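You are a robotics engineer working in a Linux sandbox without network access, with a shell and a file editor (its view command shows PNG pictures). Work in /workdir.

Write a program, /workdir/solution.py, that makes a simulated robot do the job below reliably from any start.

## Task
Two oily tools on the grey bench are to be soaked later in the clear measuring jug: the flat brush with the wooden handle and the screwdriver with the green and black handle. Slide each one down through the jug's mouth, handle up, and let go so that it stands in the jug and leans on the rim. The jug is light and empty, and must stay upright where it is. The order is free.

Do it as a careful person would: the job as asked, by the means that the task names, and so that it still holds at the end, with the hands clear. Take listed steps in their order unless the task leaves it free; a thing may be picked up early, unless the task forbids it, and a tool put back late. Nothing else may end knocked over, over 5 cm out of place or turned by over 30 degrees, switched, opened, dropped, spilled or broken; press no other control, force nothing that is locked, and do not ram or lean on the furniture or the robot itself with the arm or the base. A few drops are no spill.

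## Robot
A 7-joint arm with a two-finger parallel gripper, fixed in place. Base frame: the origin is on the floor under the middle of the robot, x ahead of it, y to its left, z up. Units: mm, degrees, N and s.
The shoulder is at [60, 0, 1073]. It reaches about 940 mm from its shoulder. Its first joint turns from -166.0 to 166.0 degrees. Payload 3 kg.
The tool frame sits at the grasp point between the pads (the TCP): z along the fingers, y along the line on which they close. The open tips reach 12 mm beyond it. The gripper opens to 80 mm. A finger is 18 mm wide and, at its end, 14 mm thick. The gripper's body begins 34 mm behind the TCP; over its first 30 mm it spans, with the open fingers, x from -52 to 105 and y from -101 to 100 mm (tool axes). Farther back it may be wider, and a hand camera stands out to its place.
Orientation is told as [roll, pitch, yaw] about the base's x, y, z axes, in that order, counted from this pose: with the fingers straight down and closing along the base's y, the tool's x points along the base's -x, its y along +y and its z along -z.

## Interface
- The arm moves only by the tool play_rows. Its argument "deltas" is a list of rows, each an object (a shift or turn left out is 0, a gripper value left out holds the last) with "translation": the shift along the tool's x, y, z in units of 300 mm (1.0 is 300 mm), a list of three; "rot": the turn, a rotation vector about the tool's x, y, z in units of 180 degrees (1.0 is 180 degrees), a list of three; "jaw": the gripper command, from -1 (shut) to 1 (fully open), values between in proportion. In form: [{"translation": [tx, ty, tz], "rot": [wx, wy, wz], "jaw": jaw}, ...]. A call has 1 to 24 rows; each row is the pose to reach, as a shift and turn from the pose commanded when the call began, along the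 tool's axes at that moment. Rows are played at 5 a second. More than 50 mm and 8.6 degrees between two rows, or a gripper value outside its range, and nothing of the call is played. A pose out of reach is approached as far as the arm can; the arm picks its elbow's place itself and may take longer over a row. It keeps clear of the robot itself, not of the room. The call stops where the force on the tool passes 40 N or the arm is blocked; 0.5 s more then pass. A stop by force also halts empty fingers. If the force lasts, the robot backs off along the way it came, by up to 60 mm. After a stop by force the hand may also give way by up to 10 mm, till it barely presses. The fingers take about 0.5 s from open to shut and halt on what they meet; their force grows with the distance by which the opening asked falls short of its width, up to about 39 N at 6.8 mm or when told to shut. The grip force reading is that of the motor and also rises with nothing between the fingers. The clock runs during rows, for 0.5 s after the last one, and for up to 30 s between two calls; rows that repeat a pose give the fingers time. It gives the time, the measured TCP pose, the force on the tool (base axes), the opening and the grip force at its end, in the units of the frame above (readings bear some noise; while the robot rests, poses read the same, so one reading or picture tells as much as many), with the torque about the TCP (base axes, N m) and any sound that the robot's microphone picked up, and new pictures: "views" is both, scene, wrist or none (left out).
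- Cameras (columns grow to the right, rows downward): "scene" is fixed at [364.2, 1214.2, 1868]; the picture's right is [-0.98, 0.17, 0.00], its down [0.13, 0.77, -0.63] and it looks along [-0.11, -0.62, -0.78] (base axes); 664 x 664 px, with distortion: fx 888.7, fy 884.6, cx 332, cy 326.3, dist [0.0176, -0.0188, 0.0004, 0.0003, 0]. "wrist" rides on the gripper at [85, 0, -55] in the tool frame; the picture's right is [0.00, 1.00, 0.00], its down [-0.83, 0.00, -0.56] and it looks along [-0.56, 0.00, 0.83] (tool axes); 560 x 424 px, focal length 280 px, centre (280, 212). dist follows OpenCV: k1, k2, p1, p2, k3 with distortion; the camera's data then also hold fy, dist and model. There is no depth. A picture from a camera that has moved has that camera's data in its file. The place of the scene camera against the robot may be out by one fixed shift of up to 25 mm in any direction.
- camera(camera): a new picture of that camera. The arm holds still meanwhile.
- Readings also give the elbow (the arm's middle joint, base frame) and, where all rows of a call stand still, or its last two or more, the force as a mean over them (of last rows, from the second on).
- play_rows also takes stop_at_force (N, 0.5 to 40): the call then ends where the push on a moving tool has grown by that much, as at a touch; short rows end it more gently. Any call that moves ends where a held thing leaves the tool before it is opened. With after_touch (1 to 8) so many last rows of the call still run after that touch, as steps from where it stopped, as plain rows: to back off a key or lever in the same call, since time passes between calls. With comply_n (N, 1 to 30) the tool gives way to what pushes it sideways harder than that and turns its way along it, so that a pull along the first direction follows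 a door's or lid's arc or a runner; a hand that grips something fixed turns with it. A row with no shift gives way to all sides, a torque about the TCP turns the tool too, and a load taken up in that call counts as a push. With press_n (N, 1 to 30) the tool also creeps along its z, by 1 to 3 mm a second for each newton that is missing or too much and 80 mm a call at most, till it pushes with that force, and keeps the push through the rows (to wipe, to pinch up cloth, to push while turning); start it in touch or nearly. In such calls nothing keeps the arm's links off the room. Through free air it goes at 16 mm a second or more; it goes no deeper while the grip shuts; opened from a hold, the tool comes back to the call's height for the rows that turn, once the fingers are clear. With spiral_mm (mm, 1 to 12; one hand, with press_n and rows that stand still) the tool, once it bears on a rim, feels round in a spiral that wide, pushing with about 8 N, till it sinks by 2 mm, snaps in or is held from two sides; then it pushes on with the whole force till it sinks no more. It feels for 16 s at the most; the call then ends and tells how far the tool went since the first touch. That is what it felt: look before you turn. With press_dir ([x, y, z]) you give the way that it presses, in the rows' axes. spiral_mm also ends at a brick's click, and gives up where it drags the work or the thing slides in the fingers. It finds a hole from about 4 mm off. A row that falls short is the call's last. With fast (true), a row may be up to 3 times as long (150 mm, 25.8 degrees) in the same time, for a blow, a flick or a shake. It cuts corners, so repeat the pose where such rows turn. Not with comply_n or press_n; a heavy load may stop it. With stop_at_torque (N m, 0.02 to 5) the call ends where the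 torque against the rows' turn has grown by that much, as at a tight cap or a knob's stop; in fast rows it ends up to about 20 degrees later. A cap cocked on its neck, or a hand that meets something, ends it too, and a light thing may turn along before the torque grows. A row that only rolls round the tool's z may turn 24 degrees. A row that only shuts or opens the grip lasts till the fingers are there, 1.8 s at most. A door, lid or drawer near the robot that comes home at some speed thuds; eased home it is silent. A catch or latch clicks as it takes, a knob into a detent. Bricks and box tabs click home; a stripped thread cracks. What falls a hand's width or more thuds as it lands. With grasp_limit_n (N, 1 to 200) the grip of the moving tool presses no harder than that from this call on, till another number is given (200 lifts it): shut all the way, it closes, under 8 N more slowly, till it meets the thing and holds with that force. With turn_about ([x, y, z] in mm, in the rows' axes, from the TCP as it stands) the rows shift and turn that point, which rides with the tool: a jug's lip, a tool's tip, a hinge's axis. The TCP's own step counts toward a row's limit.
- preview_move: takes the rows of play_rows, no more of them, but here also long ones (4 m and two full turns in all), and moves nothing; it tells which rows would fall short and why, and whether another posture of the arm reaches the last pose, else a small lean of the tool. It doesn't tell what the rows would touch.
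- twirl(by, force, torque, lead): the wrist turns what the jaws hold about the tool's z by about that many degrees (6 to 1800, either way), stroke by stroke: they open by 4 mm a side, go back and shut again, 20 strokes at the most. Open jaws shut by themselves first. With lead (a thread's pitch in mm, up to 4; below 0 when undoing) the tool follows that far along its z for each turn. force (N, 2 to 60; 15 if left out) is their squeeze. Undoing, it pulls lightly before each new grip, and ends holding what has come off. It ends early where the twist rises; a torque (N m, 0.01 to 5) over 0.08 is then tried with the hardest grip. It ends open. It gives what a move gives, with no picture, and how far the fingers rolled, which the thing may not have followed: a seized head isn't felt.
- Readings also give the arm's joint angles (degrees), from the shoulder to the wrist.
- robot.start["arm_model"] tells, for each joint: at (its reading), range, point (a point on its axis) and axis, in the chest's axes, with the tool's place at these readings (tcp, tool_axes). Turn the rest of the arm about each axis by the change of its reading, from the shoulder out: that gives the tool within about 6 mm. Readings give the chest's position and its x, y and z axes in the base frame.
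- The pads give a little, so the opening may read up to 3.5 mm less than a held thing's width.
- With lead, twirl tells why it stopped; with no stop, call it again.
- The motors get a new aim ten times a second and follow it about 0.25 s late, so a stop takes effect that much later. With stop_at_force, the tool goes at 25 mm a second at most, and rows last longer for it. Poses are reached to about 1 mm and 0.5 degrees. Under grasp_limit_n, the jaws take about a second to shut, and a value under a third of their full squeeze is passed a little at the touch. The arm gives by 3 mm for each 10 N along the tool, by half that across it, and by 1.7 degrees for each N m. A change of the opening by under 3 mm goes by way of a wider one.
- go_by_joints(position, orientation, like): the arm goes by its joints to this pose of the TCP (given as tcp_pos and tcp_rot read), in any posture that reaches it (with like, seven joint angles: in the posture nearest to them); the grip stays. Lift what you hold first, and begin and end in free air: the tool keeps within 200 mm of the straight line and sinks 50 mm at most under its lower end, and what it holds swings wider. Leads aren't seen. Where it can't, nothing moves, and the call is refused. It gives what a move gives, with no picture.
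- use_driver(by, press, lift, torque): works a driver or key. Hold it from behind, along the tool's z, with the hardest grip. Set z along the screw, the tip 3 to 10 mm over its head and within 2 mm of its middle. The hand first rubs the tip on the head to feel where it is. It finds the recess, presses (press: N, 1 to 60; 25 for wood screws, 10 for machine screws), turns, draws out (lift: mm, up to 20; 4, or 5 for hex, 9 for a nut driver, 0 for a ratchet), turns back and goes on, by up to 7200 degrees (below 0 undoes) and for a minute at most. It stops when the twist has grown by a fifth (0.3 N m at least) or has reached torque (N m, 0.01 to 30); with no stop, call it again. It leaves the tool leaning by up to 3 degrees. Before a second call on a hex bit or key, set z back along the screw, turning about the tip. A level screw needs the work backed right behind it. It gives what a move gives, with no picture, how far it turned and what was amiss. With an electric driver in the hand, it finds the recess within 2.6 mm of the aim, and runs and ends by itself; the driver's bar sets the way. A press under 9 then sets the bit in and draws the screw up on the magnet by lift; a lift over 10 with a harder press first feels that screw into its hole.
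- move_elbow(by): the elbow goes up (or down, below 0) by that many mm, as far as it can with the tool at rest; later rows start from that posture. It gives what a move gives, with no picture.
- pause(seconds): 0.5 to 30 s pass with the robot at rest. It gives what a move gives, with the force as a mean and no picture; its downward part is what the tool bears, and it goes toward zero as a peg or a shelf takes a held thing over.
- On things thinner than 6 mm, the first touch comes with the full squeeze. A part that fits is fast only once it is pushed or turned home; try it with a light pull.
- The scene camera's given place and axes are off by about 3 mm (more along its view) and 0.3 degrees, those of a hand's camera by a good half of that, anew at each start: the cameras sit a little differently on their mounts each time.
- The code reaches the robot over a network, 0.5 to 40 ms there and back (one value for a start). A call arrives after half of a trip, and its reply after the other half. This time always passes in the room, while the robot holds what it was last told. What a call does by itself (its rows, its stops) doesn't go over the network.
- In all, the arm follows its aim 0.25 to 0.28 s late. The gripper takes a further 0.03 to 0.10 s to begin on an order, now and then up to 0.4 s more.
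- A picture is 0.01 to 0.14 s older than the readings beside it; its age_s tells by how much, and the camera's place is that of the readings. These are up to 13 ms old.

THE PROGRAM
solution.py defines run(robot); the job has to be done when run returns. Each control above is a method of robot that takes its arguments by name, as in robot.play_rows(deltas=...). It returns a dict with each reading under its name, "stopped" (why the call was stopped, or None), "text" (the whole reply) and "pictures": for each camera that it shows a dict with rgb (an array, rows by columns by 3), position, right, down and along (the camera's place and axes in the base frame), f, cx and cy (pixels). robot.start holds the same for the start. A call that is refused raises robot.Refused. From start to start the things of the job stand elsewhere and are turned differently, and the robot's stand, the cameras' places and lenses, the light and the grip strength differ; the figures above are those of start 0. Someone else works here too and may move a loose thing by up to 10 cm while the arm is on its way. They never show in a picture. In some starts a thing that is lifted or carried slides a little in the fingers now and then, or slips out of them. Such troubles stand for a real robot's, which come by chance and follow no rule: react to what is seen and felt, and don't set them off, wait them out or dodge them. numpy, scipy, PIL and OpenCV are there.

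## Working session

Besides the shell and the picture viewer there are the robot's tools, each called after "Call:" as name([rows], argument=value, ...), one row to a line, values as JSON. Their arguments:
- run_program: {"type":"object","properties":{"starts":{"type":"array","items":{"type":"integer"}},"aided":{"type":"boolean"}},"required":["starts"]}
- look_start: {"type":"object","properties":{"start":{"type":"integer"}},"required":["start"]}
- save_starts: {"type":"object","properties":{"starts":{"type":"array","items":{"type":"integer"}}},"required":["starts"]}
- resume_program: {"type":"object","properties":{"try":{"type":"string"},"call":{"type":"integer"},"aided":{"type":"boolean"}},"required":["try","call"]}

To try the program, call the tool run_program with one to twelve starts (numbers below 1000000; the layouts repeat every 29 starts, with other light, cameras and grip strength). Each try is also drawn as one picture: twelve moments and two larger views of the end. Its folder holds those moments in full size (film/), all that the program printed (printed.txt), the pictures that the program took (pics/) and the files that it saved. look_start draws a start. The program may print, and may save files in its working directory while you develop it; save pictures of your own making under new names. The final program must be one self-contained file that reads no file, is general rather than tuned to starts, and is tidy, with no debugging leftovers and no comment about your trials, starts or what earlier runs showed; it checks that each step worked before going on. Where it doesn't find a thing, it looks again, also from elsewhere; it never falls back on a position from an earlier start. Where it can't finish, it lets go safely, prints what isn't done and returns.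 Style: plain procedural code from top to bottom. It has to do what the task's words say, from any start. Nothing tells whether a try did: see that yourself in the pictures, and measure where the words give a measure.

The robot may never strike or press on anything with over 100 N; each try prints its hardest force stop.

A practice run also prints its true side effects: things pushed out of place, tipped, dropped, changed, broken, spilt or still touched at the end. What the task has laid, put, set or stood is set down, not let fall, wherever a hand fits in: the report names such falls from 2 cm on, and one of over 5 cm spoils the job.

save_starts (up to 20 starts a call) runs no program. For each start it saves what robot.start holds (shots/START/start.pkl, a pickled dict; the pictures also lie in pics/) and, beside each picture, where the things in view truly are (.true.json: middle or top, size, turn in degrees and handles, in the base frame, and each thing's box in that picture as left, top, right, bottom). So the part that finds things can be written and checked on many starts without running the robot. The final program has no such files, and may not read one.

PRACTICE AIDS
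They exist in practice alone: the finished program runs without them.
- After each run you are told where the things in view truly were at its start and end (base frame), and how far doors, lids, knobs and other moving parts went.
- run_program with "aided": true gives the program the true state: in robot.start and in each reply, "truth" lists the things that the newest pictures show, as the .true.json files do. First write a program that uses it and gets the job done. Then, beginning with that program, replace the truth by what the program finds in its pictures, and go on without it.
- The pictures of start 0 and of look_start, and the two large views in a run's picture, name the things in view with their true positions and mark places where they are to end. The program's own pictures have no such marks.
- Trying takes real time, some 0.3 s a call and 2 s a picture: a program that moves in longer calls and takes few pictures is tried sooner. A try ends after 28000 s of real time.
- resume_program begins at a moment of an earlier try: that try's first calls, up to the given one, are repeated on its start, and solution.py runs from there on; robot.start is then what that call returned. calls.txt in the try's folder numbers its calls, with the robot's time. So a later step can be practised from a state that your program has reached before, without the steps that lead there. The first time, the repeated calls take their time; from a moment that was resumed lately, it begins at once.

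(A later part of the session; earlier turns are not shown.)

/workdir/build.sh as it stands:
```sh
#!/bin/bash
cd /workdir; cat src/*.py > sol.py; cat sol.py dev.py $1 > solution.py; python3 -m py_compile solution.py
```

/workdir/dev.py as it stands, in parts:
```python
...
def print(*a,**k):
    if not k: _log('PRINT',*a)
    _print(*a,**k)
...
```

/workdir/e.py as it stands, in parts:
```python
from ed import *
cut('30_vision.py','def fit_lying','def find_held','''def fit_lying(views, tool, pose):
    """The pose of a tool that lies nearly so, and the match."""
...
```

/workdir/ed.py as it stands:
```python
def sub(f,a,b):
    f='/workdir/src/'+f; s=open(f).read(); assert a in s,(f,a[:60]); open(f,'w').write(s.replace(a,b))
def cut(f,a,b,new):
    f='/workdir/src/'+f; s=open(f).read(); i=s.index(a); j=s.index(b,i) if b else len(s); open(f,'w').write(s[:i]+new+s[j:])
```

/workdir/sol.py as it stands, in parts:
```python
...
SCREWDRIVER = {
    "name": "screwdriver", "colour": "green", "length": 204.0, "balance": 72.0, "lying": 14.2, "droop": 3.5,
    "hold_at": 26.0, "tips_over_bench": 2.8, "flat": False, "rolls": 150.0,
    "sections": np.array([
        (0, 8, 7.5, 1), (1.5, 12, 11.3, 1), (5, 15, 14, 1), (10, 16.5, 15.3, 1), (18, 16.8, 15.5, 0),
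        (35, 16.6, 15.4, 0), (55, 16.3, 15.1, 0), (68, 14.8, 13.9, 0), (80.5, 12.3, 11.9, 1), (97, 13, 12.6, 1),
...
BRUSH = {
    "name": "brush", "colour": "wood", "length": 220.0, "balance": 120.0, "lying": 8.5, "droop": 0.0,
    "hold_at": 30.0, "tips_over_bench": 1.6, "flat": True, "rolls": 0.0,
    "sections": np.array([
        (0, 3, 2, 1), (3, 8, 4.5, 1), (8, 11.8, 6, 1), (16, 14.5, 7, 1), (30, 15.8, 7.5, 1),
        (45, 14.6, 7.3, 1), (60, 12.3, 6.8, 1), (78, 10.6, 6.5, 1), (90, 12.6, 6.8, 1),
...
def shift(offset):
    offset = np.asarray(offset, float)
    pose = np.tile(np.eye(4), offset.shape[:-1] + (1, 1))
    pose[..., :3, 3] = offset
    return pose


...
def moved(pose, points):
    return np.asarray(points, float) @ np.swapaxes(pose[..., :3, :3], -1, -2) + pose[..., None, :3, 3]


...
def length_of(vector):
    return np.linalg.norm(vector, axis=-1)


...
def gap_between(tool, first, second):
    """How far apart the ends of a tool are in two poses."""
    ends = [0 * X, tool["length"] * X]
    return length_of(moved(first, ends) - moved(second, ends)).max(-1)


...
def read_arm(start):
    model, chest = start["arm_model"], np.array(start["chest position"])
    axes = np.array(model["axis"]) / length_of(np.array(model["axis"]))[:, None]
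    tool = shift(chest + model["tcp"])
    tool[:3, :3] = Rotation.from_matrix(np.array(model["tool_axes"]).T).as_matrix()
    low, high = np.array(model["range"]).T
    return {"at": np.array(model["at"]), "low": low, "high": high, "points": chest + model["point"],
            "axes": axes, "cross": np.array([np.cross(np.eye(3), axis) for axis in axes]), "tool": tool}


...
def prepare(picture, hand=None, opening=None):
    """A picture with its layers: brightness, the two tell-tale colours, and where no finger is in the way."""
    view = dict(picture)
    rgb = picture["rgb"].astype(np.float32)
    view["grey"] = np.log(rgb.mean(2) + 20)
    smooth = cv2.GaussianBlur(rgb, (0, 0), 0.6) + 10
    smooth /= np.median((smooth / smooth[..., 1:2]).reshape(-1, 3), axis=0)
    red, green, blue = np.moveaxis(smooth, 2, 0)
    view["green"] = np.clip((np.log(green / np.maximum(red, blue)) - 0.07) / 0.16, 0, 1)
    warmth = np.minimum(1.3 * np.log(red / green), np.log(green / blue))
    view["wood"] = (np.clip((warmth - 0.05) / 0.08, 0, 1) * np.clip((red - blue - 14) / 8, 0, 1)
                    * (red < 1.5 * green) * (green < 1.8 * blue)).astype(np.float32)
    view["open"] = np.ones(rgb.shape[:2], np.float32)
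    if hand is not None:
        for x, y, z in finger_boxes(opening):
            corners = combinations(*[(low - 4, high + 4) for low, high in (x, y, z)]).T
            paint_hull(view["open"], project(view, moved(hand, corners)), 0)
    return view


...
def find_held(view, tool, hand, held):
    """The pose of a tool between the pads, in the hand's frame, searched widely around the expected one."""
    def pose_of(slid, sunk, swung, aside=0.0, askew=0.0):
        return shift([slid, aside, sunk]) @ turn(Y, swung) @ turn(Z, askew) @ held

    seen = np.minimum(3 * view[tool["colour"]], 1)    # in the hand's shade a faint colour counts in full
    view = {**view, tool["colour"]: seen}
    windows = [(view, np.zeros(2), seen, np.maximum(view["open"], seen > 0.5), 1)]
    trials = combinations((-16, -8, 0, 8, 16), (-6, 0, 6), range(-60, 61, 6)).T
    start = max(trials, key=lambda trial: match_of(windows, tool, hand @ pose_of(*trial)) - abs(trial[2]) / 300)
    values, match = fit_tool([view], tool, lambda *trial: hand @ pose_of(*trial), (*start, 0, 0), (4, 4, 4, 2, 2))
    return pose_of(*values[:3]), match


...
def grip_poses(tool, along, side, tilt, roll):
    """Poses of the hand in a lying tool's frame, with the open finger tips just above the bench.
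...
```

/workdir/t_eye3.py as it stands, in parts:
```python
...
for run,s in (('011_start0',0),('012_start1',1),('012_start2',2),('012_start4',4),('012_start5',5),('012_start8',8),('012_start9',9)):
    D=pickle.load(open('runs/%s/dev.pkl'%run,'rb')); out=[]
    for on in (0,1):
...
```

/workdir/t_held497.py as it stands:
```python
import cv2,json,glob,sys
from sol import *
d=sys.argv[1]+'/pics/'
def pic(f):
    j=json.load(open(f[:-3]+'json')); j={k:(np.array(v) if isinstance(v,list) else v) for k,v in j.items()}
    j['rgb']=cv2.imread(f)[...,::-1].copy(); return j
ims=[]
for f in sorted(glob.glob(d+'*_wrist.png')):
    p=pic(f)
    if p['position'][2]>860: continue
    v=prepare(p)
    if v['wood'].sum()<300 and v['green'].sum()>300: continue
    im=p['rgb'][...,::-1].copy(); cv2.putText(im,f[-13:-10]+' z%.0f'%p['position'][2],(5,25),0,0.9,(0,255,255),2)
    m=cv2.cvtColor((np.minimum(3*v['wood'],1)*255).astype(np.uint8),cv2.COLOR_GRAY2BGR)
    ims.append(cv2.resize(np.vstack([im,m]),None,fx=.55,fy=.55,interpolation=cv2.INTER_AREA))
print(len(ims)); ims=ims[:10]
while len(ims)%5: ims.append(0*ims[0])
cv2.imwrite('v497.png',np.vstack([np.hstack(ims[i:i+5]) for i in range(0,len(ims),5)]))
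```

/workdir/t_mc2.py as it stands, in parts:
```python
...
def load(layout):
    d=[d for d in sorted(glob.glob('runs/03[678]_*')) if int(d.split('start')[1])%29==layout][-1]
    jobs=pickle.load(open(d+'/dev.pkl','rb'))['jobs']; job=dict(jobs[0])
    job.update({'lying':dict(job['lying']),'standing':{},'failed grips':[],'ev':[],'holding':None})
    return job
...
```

View /workdir/v497.png

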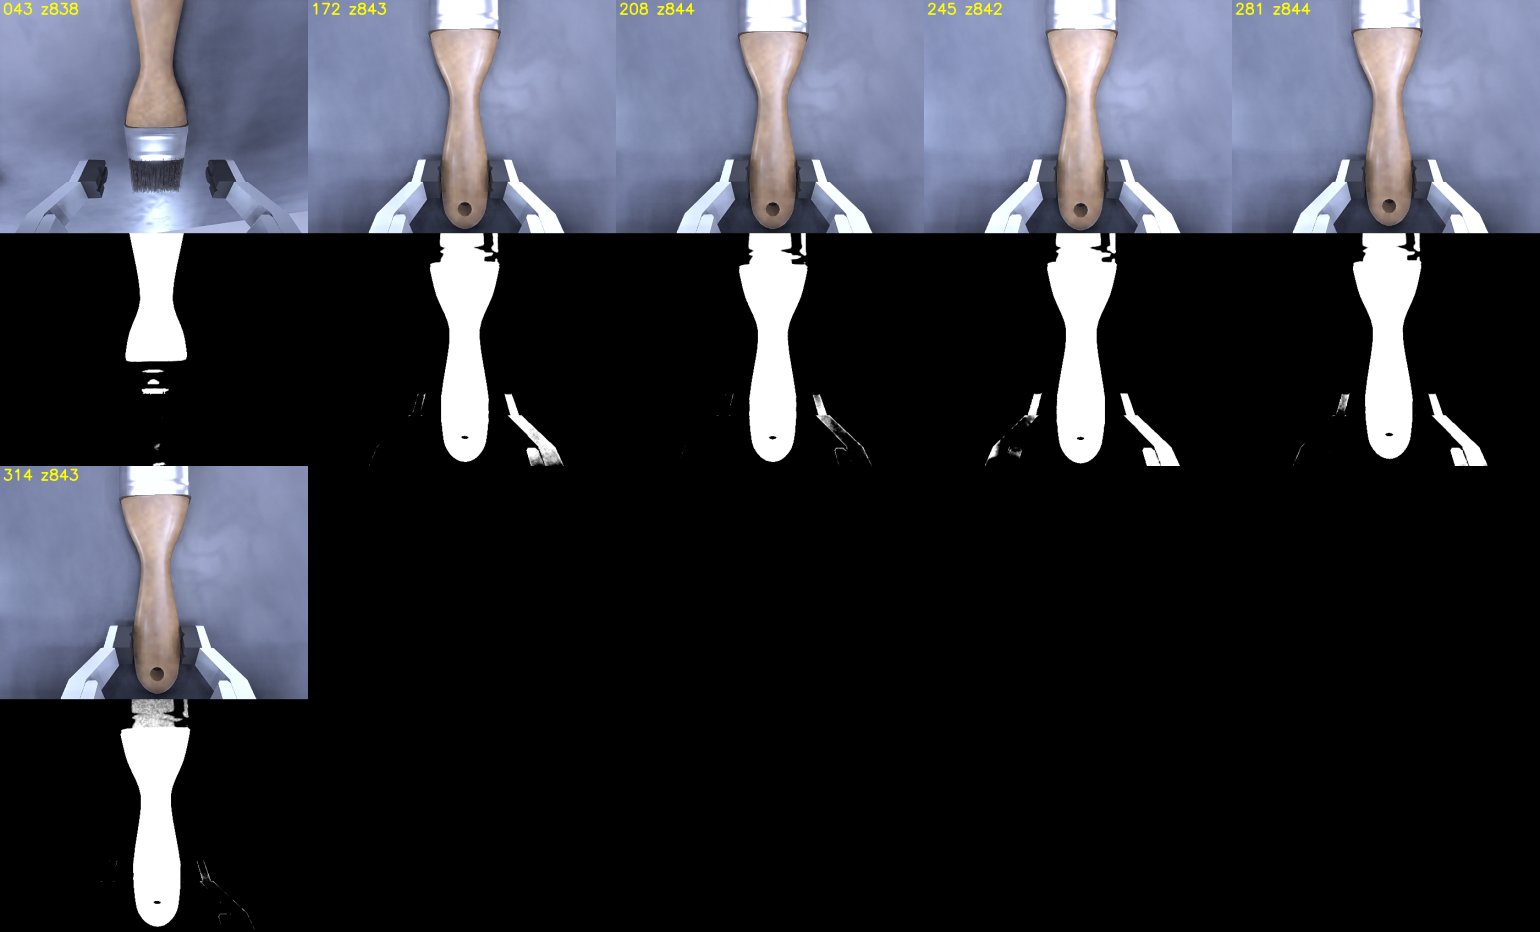

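```bash
cd /workdir && python3 - <<'EOF'
from ed import *
cut('30_vision.py','    view["green"] = ','    view["open"] = ','''    no_glare = np.clip((250 - cv2.dilate(rgb[..., 2], np.ones((3, 3)))) / 15, 0, 1)
    view["green"] = no_glare * np.clip((np.log(green / np.maximum(red, blue)) - 0.07) / 0.16, 0, 1)
    warmth = np.minimum(1.3 * np.log(red / green), np.log(green / blue))
    view["wood"] = (no_glare * np.clip((warmth - 0.05) / 0.08, 0, 1) * np.clip((red - blue - 14) / 8, 0, 1)
                    * (red < 1.5 * green) * (green < 1.8 * blue)).astype(np.float32)
''')
EOF
./build.sh; cp sol_v047.py solution.py; python3 t_held497.py runs/047_start497
cat > t_glare.py <<'EOF'
import pickle,glob,os,sys
os.environ['OMP_NUM_THREADS']='1'
from multiprocessing import Pool
import sol,sol_v047 as old
from sol import *
def one(d):
    try: V=pickle.load(open(d+'/dev.pkl','rb'))['views']
    except Exception: return []
    out=[]; seen={}
    for i,v in enumerate(V):
        if not v.get('holding') or v.get('held') is None or v['held'].shape!=(4,4): continue
        T=BRUSH if v['holding']=='brush' else SCREWDRIVER
        if seen.get(T['name'],0)>=3: continue
        seen[T['name']]=seen.get(T['name'],0)+1
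        a,b=old.prepare(v['pic'],v['hand'],v['opening']),prepare(v['pic'],v['hand'],v['opening'])
        ma,mb=(np.minimum(3*x[T['colour']],1) for x in (a,b)); diff=np.abs(ma-mb).sum()
        pb,sb=find_held(b,T,v['hand'],v['held'])
        pa,sa=find_held(a,T,v['hand'],v['held']) if diff>100 else (pb,sb)
        out.append((d[5:],i,T['name'][:5],int(diff),round(sa,2),round(sb,2),round(float(gap_between(T,pa,v['held'])),1),round(float(gap_between(T,pb,v['held'])),1)))
    return out
if __name__=='__main__':
    ds=sorted(glob.glob('runs/02[1-7]_*')+glob.glob('runs/03[678]_*')+glob.glob('runs/04[056]_*'))
    R=sum(Pool(2).map(one,ds,1),[]); pickle.dump(R,open('glare.pkl','wb'))
    print(len(ds),len(R),'changed',sum(r[3]>100 for r in R))
    for r in sorted(R,key=lambda r:-r[3])[:14]: print(r)
    print('lowest'); [print(r) for r in sorted(R,key=lambda r:r[5])[:10]]
EOF
timeout 570 python3 t_glare.py
```

```text
6
94 510 changed 37
('040_start416', 47, 'brush', 2404, np.float64(0.91), np.float64(0.95), 8.7, 8.1)
('038_start349', 69, 'brush', 1745, np.float64(0.97), np.float64(0.96), 8.9, 8.2)
('037_start338', 62, 'brush', 1165, np.float64(0.97), np.float64(0.97), 4.8, 5.7)
('046_start478', 74, 'brush', 1156, np.float64(0.81), np.float64(0.77), 6.1, 9.1)
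('036_start327', 43, 'brush', 1149, np.float64(0.93), np.float64(0.93), 34.9, 34.6)
('026_start301', 44, 'brush', 1132, np.float64(0.94), np.float64(0.95), 8.2, 4.2)
('040_start416', 46, 'brush', 1094, np.float64(0.93), np.float64(0.96), 6.5, 9.4)
('046_start478', 73, 'brush', 956, np.float64(0.84), np.float64(0.81), 8.8, 7.1)
('038_start349', 59, 'brush', 719, np.float64(0.97), np.float64(0.96), 4.6, 4.9)
('022_start221', 30, 'brush', 713, np.float64(0.94), np.float64(0.95), 6.4, 7.9)
('037_start335', 36, 'brush', 581, np.float64(0.96), np.float64(0.98), 5.8, 6.5)
('026_start301', 43, 'brush', 537, np.float64(0.95), np.float64(0.96), 6.2, 4.6)
('046_start478', 75, 'brush', 532, np.float64(0.92), np.float64(0.91), 9.3, 9.5)
('022_start225', 49, 'brush', 396, np.float64(0.95), np.float64(0.95), 3.3, 6.0)
lowest
('046_start478', 74, 'brush', 1156, np.float64(0.81), np.float64(0.77), 6.1, 9.1)
('046_start478', 73, 'brush', 956, np.float64(0.84), np.float64(0.81), 8.8, 7.1)
('045_start467', 24, 'screw', 15, np.float64(0.84), np.float64(0.84), 6.4, 6.4)
('036_start326', 34, 'screw', 0, np.float64(0.87), np.float64(0.87), 6.1, 6.1)
('045_start488', 24, 'screw', 0, np.float64(0.87), np.float64(0.87), 10.7, 10.7)
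('021_start211', 25, 'screw', 0, np.float64(0.89), np.float64(0.89), 9.4, 9.4)
('037_start335', 24, 'screw', 0, np.float64(0.89), np.float64(0.89), 6.1, 6.1)
('021_start135', 18, 'screw', 2, np.float64(0.9), np.float64(0.9), 5.8, 5.8)
('021_start135', 28, 'screw', 0, np.float64(0.9), np.float64(0.9), 10.8, 10.8)
('021_start135', 29, 'screw', 0, np.float64(0.9), np.float64(0.9), 8.9, 8.9)
```

View /workdir/v497.png

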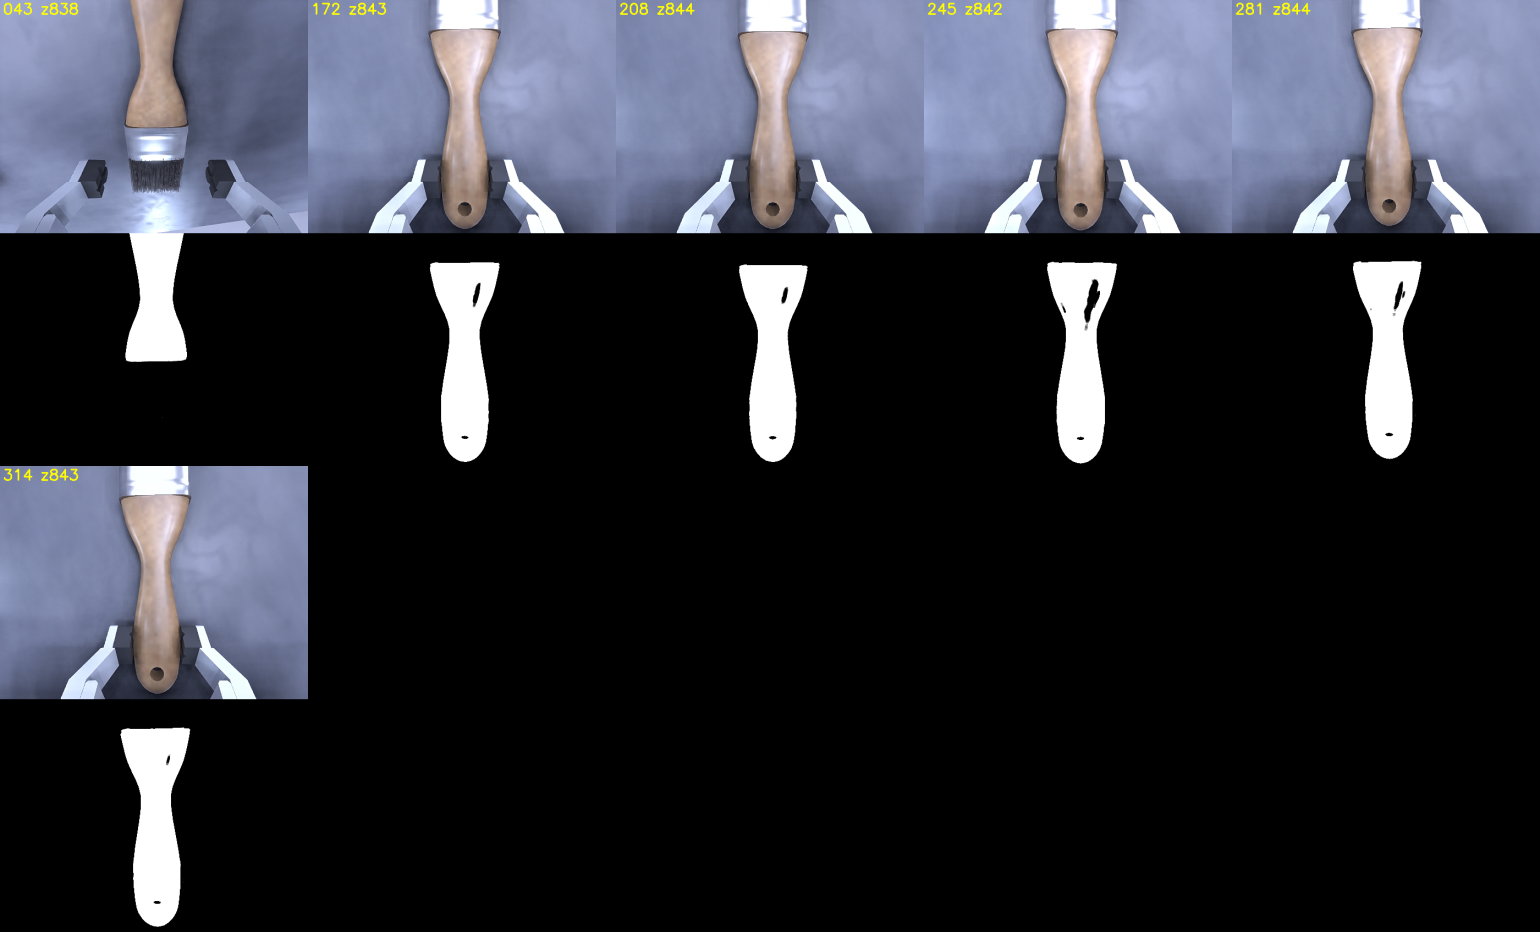

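```bash
cd /workdir && python3 - <<'EOF'
from ed import *
sub('30_vision.py','cv2.dilate(rgb[..., 2], np.ones((3, 3)))) / 15','cv2.dilate(rgb[..., 1:].min(2), np.ones((3, 3)))) / 10')
EOF
./build.sh; cp sol_v047.py solution.py; python3 - <<'EOF'
import pickle,cv2,json
from sol import *
ims=[]
def add(pic,T,label,hand=None,op=None,held=None):
    v=prepare(pic,hand,op); im=pic['rgb'][...,::-1].copy()
    if hand is not None:
        p,s=find_held(v,T,hand,held); label+=' %.2f %.0f'%(s,gap_between(T,p,held))
    cv2.putText(im,label,(5,25),0,0.9,(0,255,255),2)
    m=cv2.cvtColor((np.minimum(3*v[T['colour']],1)*255).astype(np.uint8),cv2.COLOR_GRAY2BGR)
    ims.append(cv2.resize(np.vstack([im,m]),None,fx=.55,fy=.55,interpolation=cv2.INTER_AREA))
for d,i in (('046_start478',74),('046_start478',73),('045_start467',24),('036_start326',34),('045_start488',24),('040_start416',47),('038_start349',69)):
    v=pickle.load(open('runs/%s/dev.pkl'%d,'rb'))['views'][i]
    add(v['pic'],BRUSH if v['holding']=='brush' else SCREWDRIVER,d[-3:],v['hand'],v['opening'],v['held'])
for n in (172,245,281):
    f='runs/047_start497/pics/%d_wrist.'%n; j={k:(np.array(v) if isinstance(v,list) else v) for k,v in json.load(open(f+'json')).items()}; j['rgb']=cv2.imread(f+'png')[...,::-1].copy()
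    eye=shift(j['position']); eye[:3,:3]=Rotation.from_matrix(np.column_stack([j['right'],j['down'],j['along']])).as_matrix()
    job=pickle.load(open('runs/040_start416/dev.pkl','rb'))['jobs'][0]; hand=eye@np.linalg.inv(job['eye'])
    o=np.zeros(1); add(j,BRUSH,'497',hand,30.6,np.linalg.inv(grip_poses(BRUSH,o+30,o,o+40,o)[0]))
cv2.imwrite('vlow.png',np.vstack([np.hstack(ims[i:i+5]) for i in (0,5)]))
EOF
```

```text
(no output)
```

View /workdir/vlow.png

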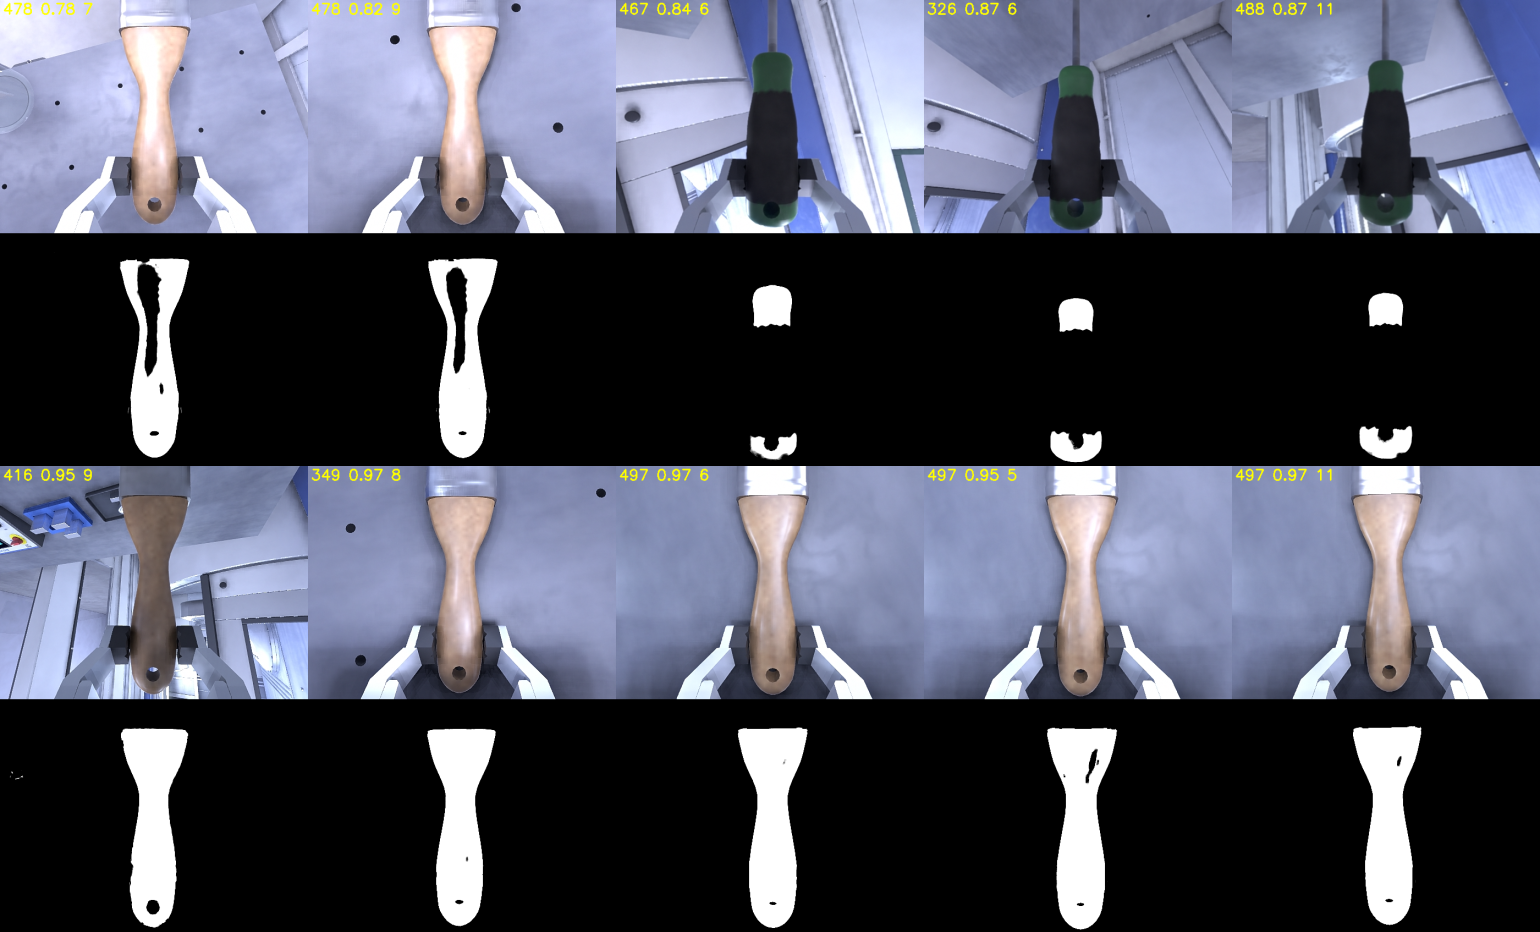

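```bash
cd /workdir && python3 - <<'EOF'
from ed import *
sub('30_vision.py','''    seen = np.minimum(3 * view[tool["colour"]], 1)    # in the hand's shade a faint colour counts in full
''','''    # In the hand's shade a faint colour counts in full, and gaps across the handle are glare or its hole.
    seen = cv2.morphologyEx(np.minimum(3 * view[tool["colour"]], 1), cv2.MORPH_CLOSE, np.ones((1, 61)))
''')
EOF
./build.sh; cp sol_v047.py solution.py
cat > t_glare.py <<'EOF'
import pickle,glob,os,sys
os.environ['OMP_NUM_THREADS']='1'
from multiprocessing import Pool
import sol,sol_v047 as old
from sol import *
N={'screwdriver':'cross screwdriver','brush':'chip brush'}
def one(d):
    V=pickle.load(open(d+'/dev.pkl','rb'))['views']; out=[]; last=None
    for i,v in enumerate(V):
        if not v.get('holding'): last=None; continue
        T=BRUSH if v['holding']=='brush' else SCREWDRIVER
        if last is not None and len(last)>=5: continue
        r=[m.find_held(m.prepare(v['pic'],v['hand'],v['opening']),T,v['hand'],v['held']) for m in (old,sol)]
        t=(v['truth'] or {}).get(N[T['name']]); c=t and moved(np.linalg.inv(v['hand']),[t['centre']])[0]
        mids=[moved(p,[T['length']/2*X])[0] for p,s in r]
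        if last is None: last=[]; first=(mids,c,[gap_between(T,p,v['held']) for p,s in r])
        e=[length_of((m-m0)-(c-first[1])) for m,m0 in zip(mids,first[0])] if last and c is not None and first[1] is not None else None
        out.append(dict(d=d,i=i,n=T['name'],s=[s for p,s in r],g=None if last else first[2],e=e)); last.append(1)
    return out
if __name__=='__main__':
    ds=sorted(glob.glob('runs/03[678]_*')+glob.glob('runs/04[056]_*'))
    R=sum(Pool(2).map(one,ds,1),[])
    for n in N:
        for key,q in (('s',(0,5,50)),('g',(50,95,100)),('e',(50,95,100))):
            A=np.array([r[key] for r in R if r['n']==n and r[key] is not None]); print(n,key,len(A),'old',np.round(np.percentile(A[:,0],q),2),'new',np.round(np.percentile(A[:,1],q),2))
EOF
timeout 575 python3 t_glare.py
```

```text
screwdriver s 228 old [0.84 0.91 0.93] new [0.88 0.9  0.93]
screwdriver g 57 old [5.49 7.4  8.59] new [ 5.5   8.08 12.4 ]
screwdriver e 171 old [1.11 2.42 3.28] new [1.37 2.91 3.56]
brush s 218 old [0.81 0.93 0.95] new [0.94 0.96 0.97]
brush g 55 old [ 5.64  8.81 10.37] new [5.81 8.31 8.69]
brush e 163 old [1.24 2.57 5.61] new [1.23 2.78 5.98]
```

```bash
cd /workdir && ls && cat build.sh && grep -n "61" src/30_vision.py && diff sol_v047.py sol.py
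```

```text
__pycache__
armfit.png
build.sh
c1.py
c2.py
dev.py
dv.py
e.py
ed.py
exp1.py
exp2.py
glare.pkl
lib0.py
m1.py
mc2_a.txt
mont.py
o1.txt
o2.txt
pads.pkl
pics
rep.py
runs
shifts.pkl
shots
sol.py
sol_v028.py
sol_v039.py
sol_v047.py
solution.py
src
src_bak_022
src_bak_025
src_bak_028
src_bak_039
src_bak_047
start0
summ.py
t_128.py
t_322.py
t_all.py
t_arm.py
t_armfit.py
t_cal.py
t_cal2.py
t_dead.py
t_eye.py
t_eye2.py
t_eye3.py
t_eye4.py
t_far.py
t_free.py
t_glare.py
t_goal.py
t_hard.py
t_held.py
t_held2.py
t_held3.py
t_held497.py
t_hv.py
t_lay.py
t_map.py
t_mc.py
t_mc2.py
t_mc3.py
t_mc4.py
t_moves.py
t_ov.py
t_plan.py
t_scene.py
t_shaft.py
t_sj.py
t_sj2.py
t_sj3.py
t_sj4.py
t_sj5.py
t_slip.py
t_touch.py
t_track.py
t_track2.py
t_why.py
t_wrist.py
tile.py
v
v416.png
v497.png
vlow.png
vv.py
x_302.py
x_back.py
x_lift.py
x_prop.py
x_rake.py
x_resume.py
x_stroke.py
x_txt.py
#!/bin/bash
cd /workdir; cat src/*.py > sol.py; cat sol.py dev.py $1 > solution.py; python3 -m py_compile solution.py
146:    seen = cv2.morphologyEx(np.minimum(3 * view[tool["colour"]], 1), cv2.MORPH_CLOSE, np.ones((1, 61)))
149:    trials = combinations((-16, -8, 0, 8, 16), (-6, 0, 6), range(-60, 61, 6)).T
362c362,363
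<     view["green"] = np.clip((np.log(green / np.maximum(red, blue)) - 0.07) / 0.16, 0, 1)
---
>     no_glare = np.clip((250 - cv2.dilate(rgb[..., 1:].min(2), np.ones((3, 3)))) / 10, 0, 1)
>     view["green"] = no_glare * np.clip((np.log(green / np.maximum(red, blue)) - 0.07) / 0.16, 0, 1)
364c365
<     view["wood"] = (np.clip((warmth - 0.05) / 0.08, 0, 1) * np.clip((red - blue - 14) / 8, 0, 1)
---
>     view["wood"] = (no_glare * np.clip((warmth - 0.05) / 0.08, 0, 1) * np.clip((red - blue - 14) / 8, 0, 1)
460c461,462
<     seen = np.minimum(3 * view[tool["colour"]], 1)    # in the hand's shade a faint colour counts in full
---
>     # In the hand's shade a faint colour counts in full, and gaps across the handle are glare or its hole.
>     seen = cv2.morphologyEx(np.minimum(3 * view[tool["colour"]], 1), cv2.MORPH_CLOSE, np.ones((1, 61)))
```

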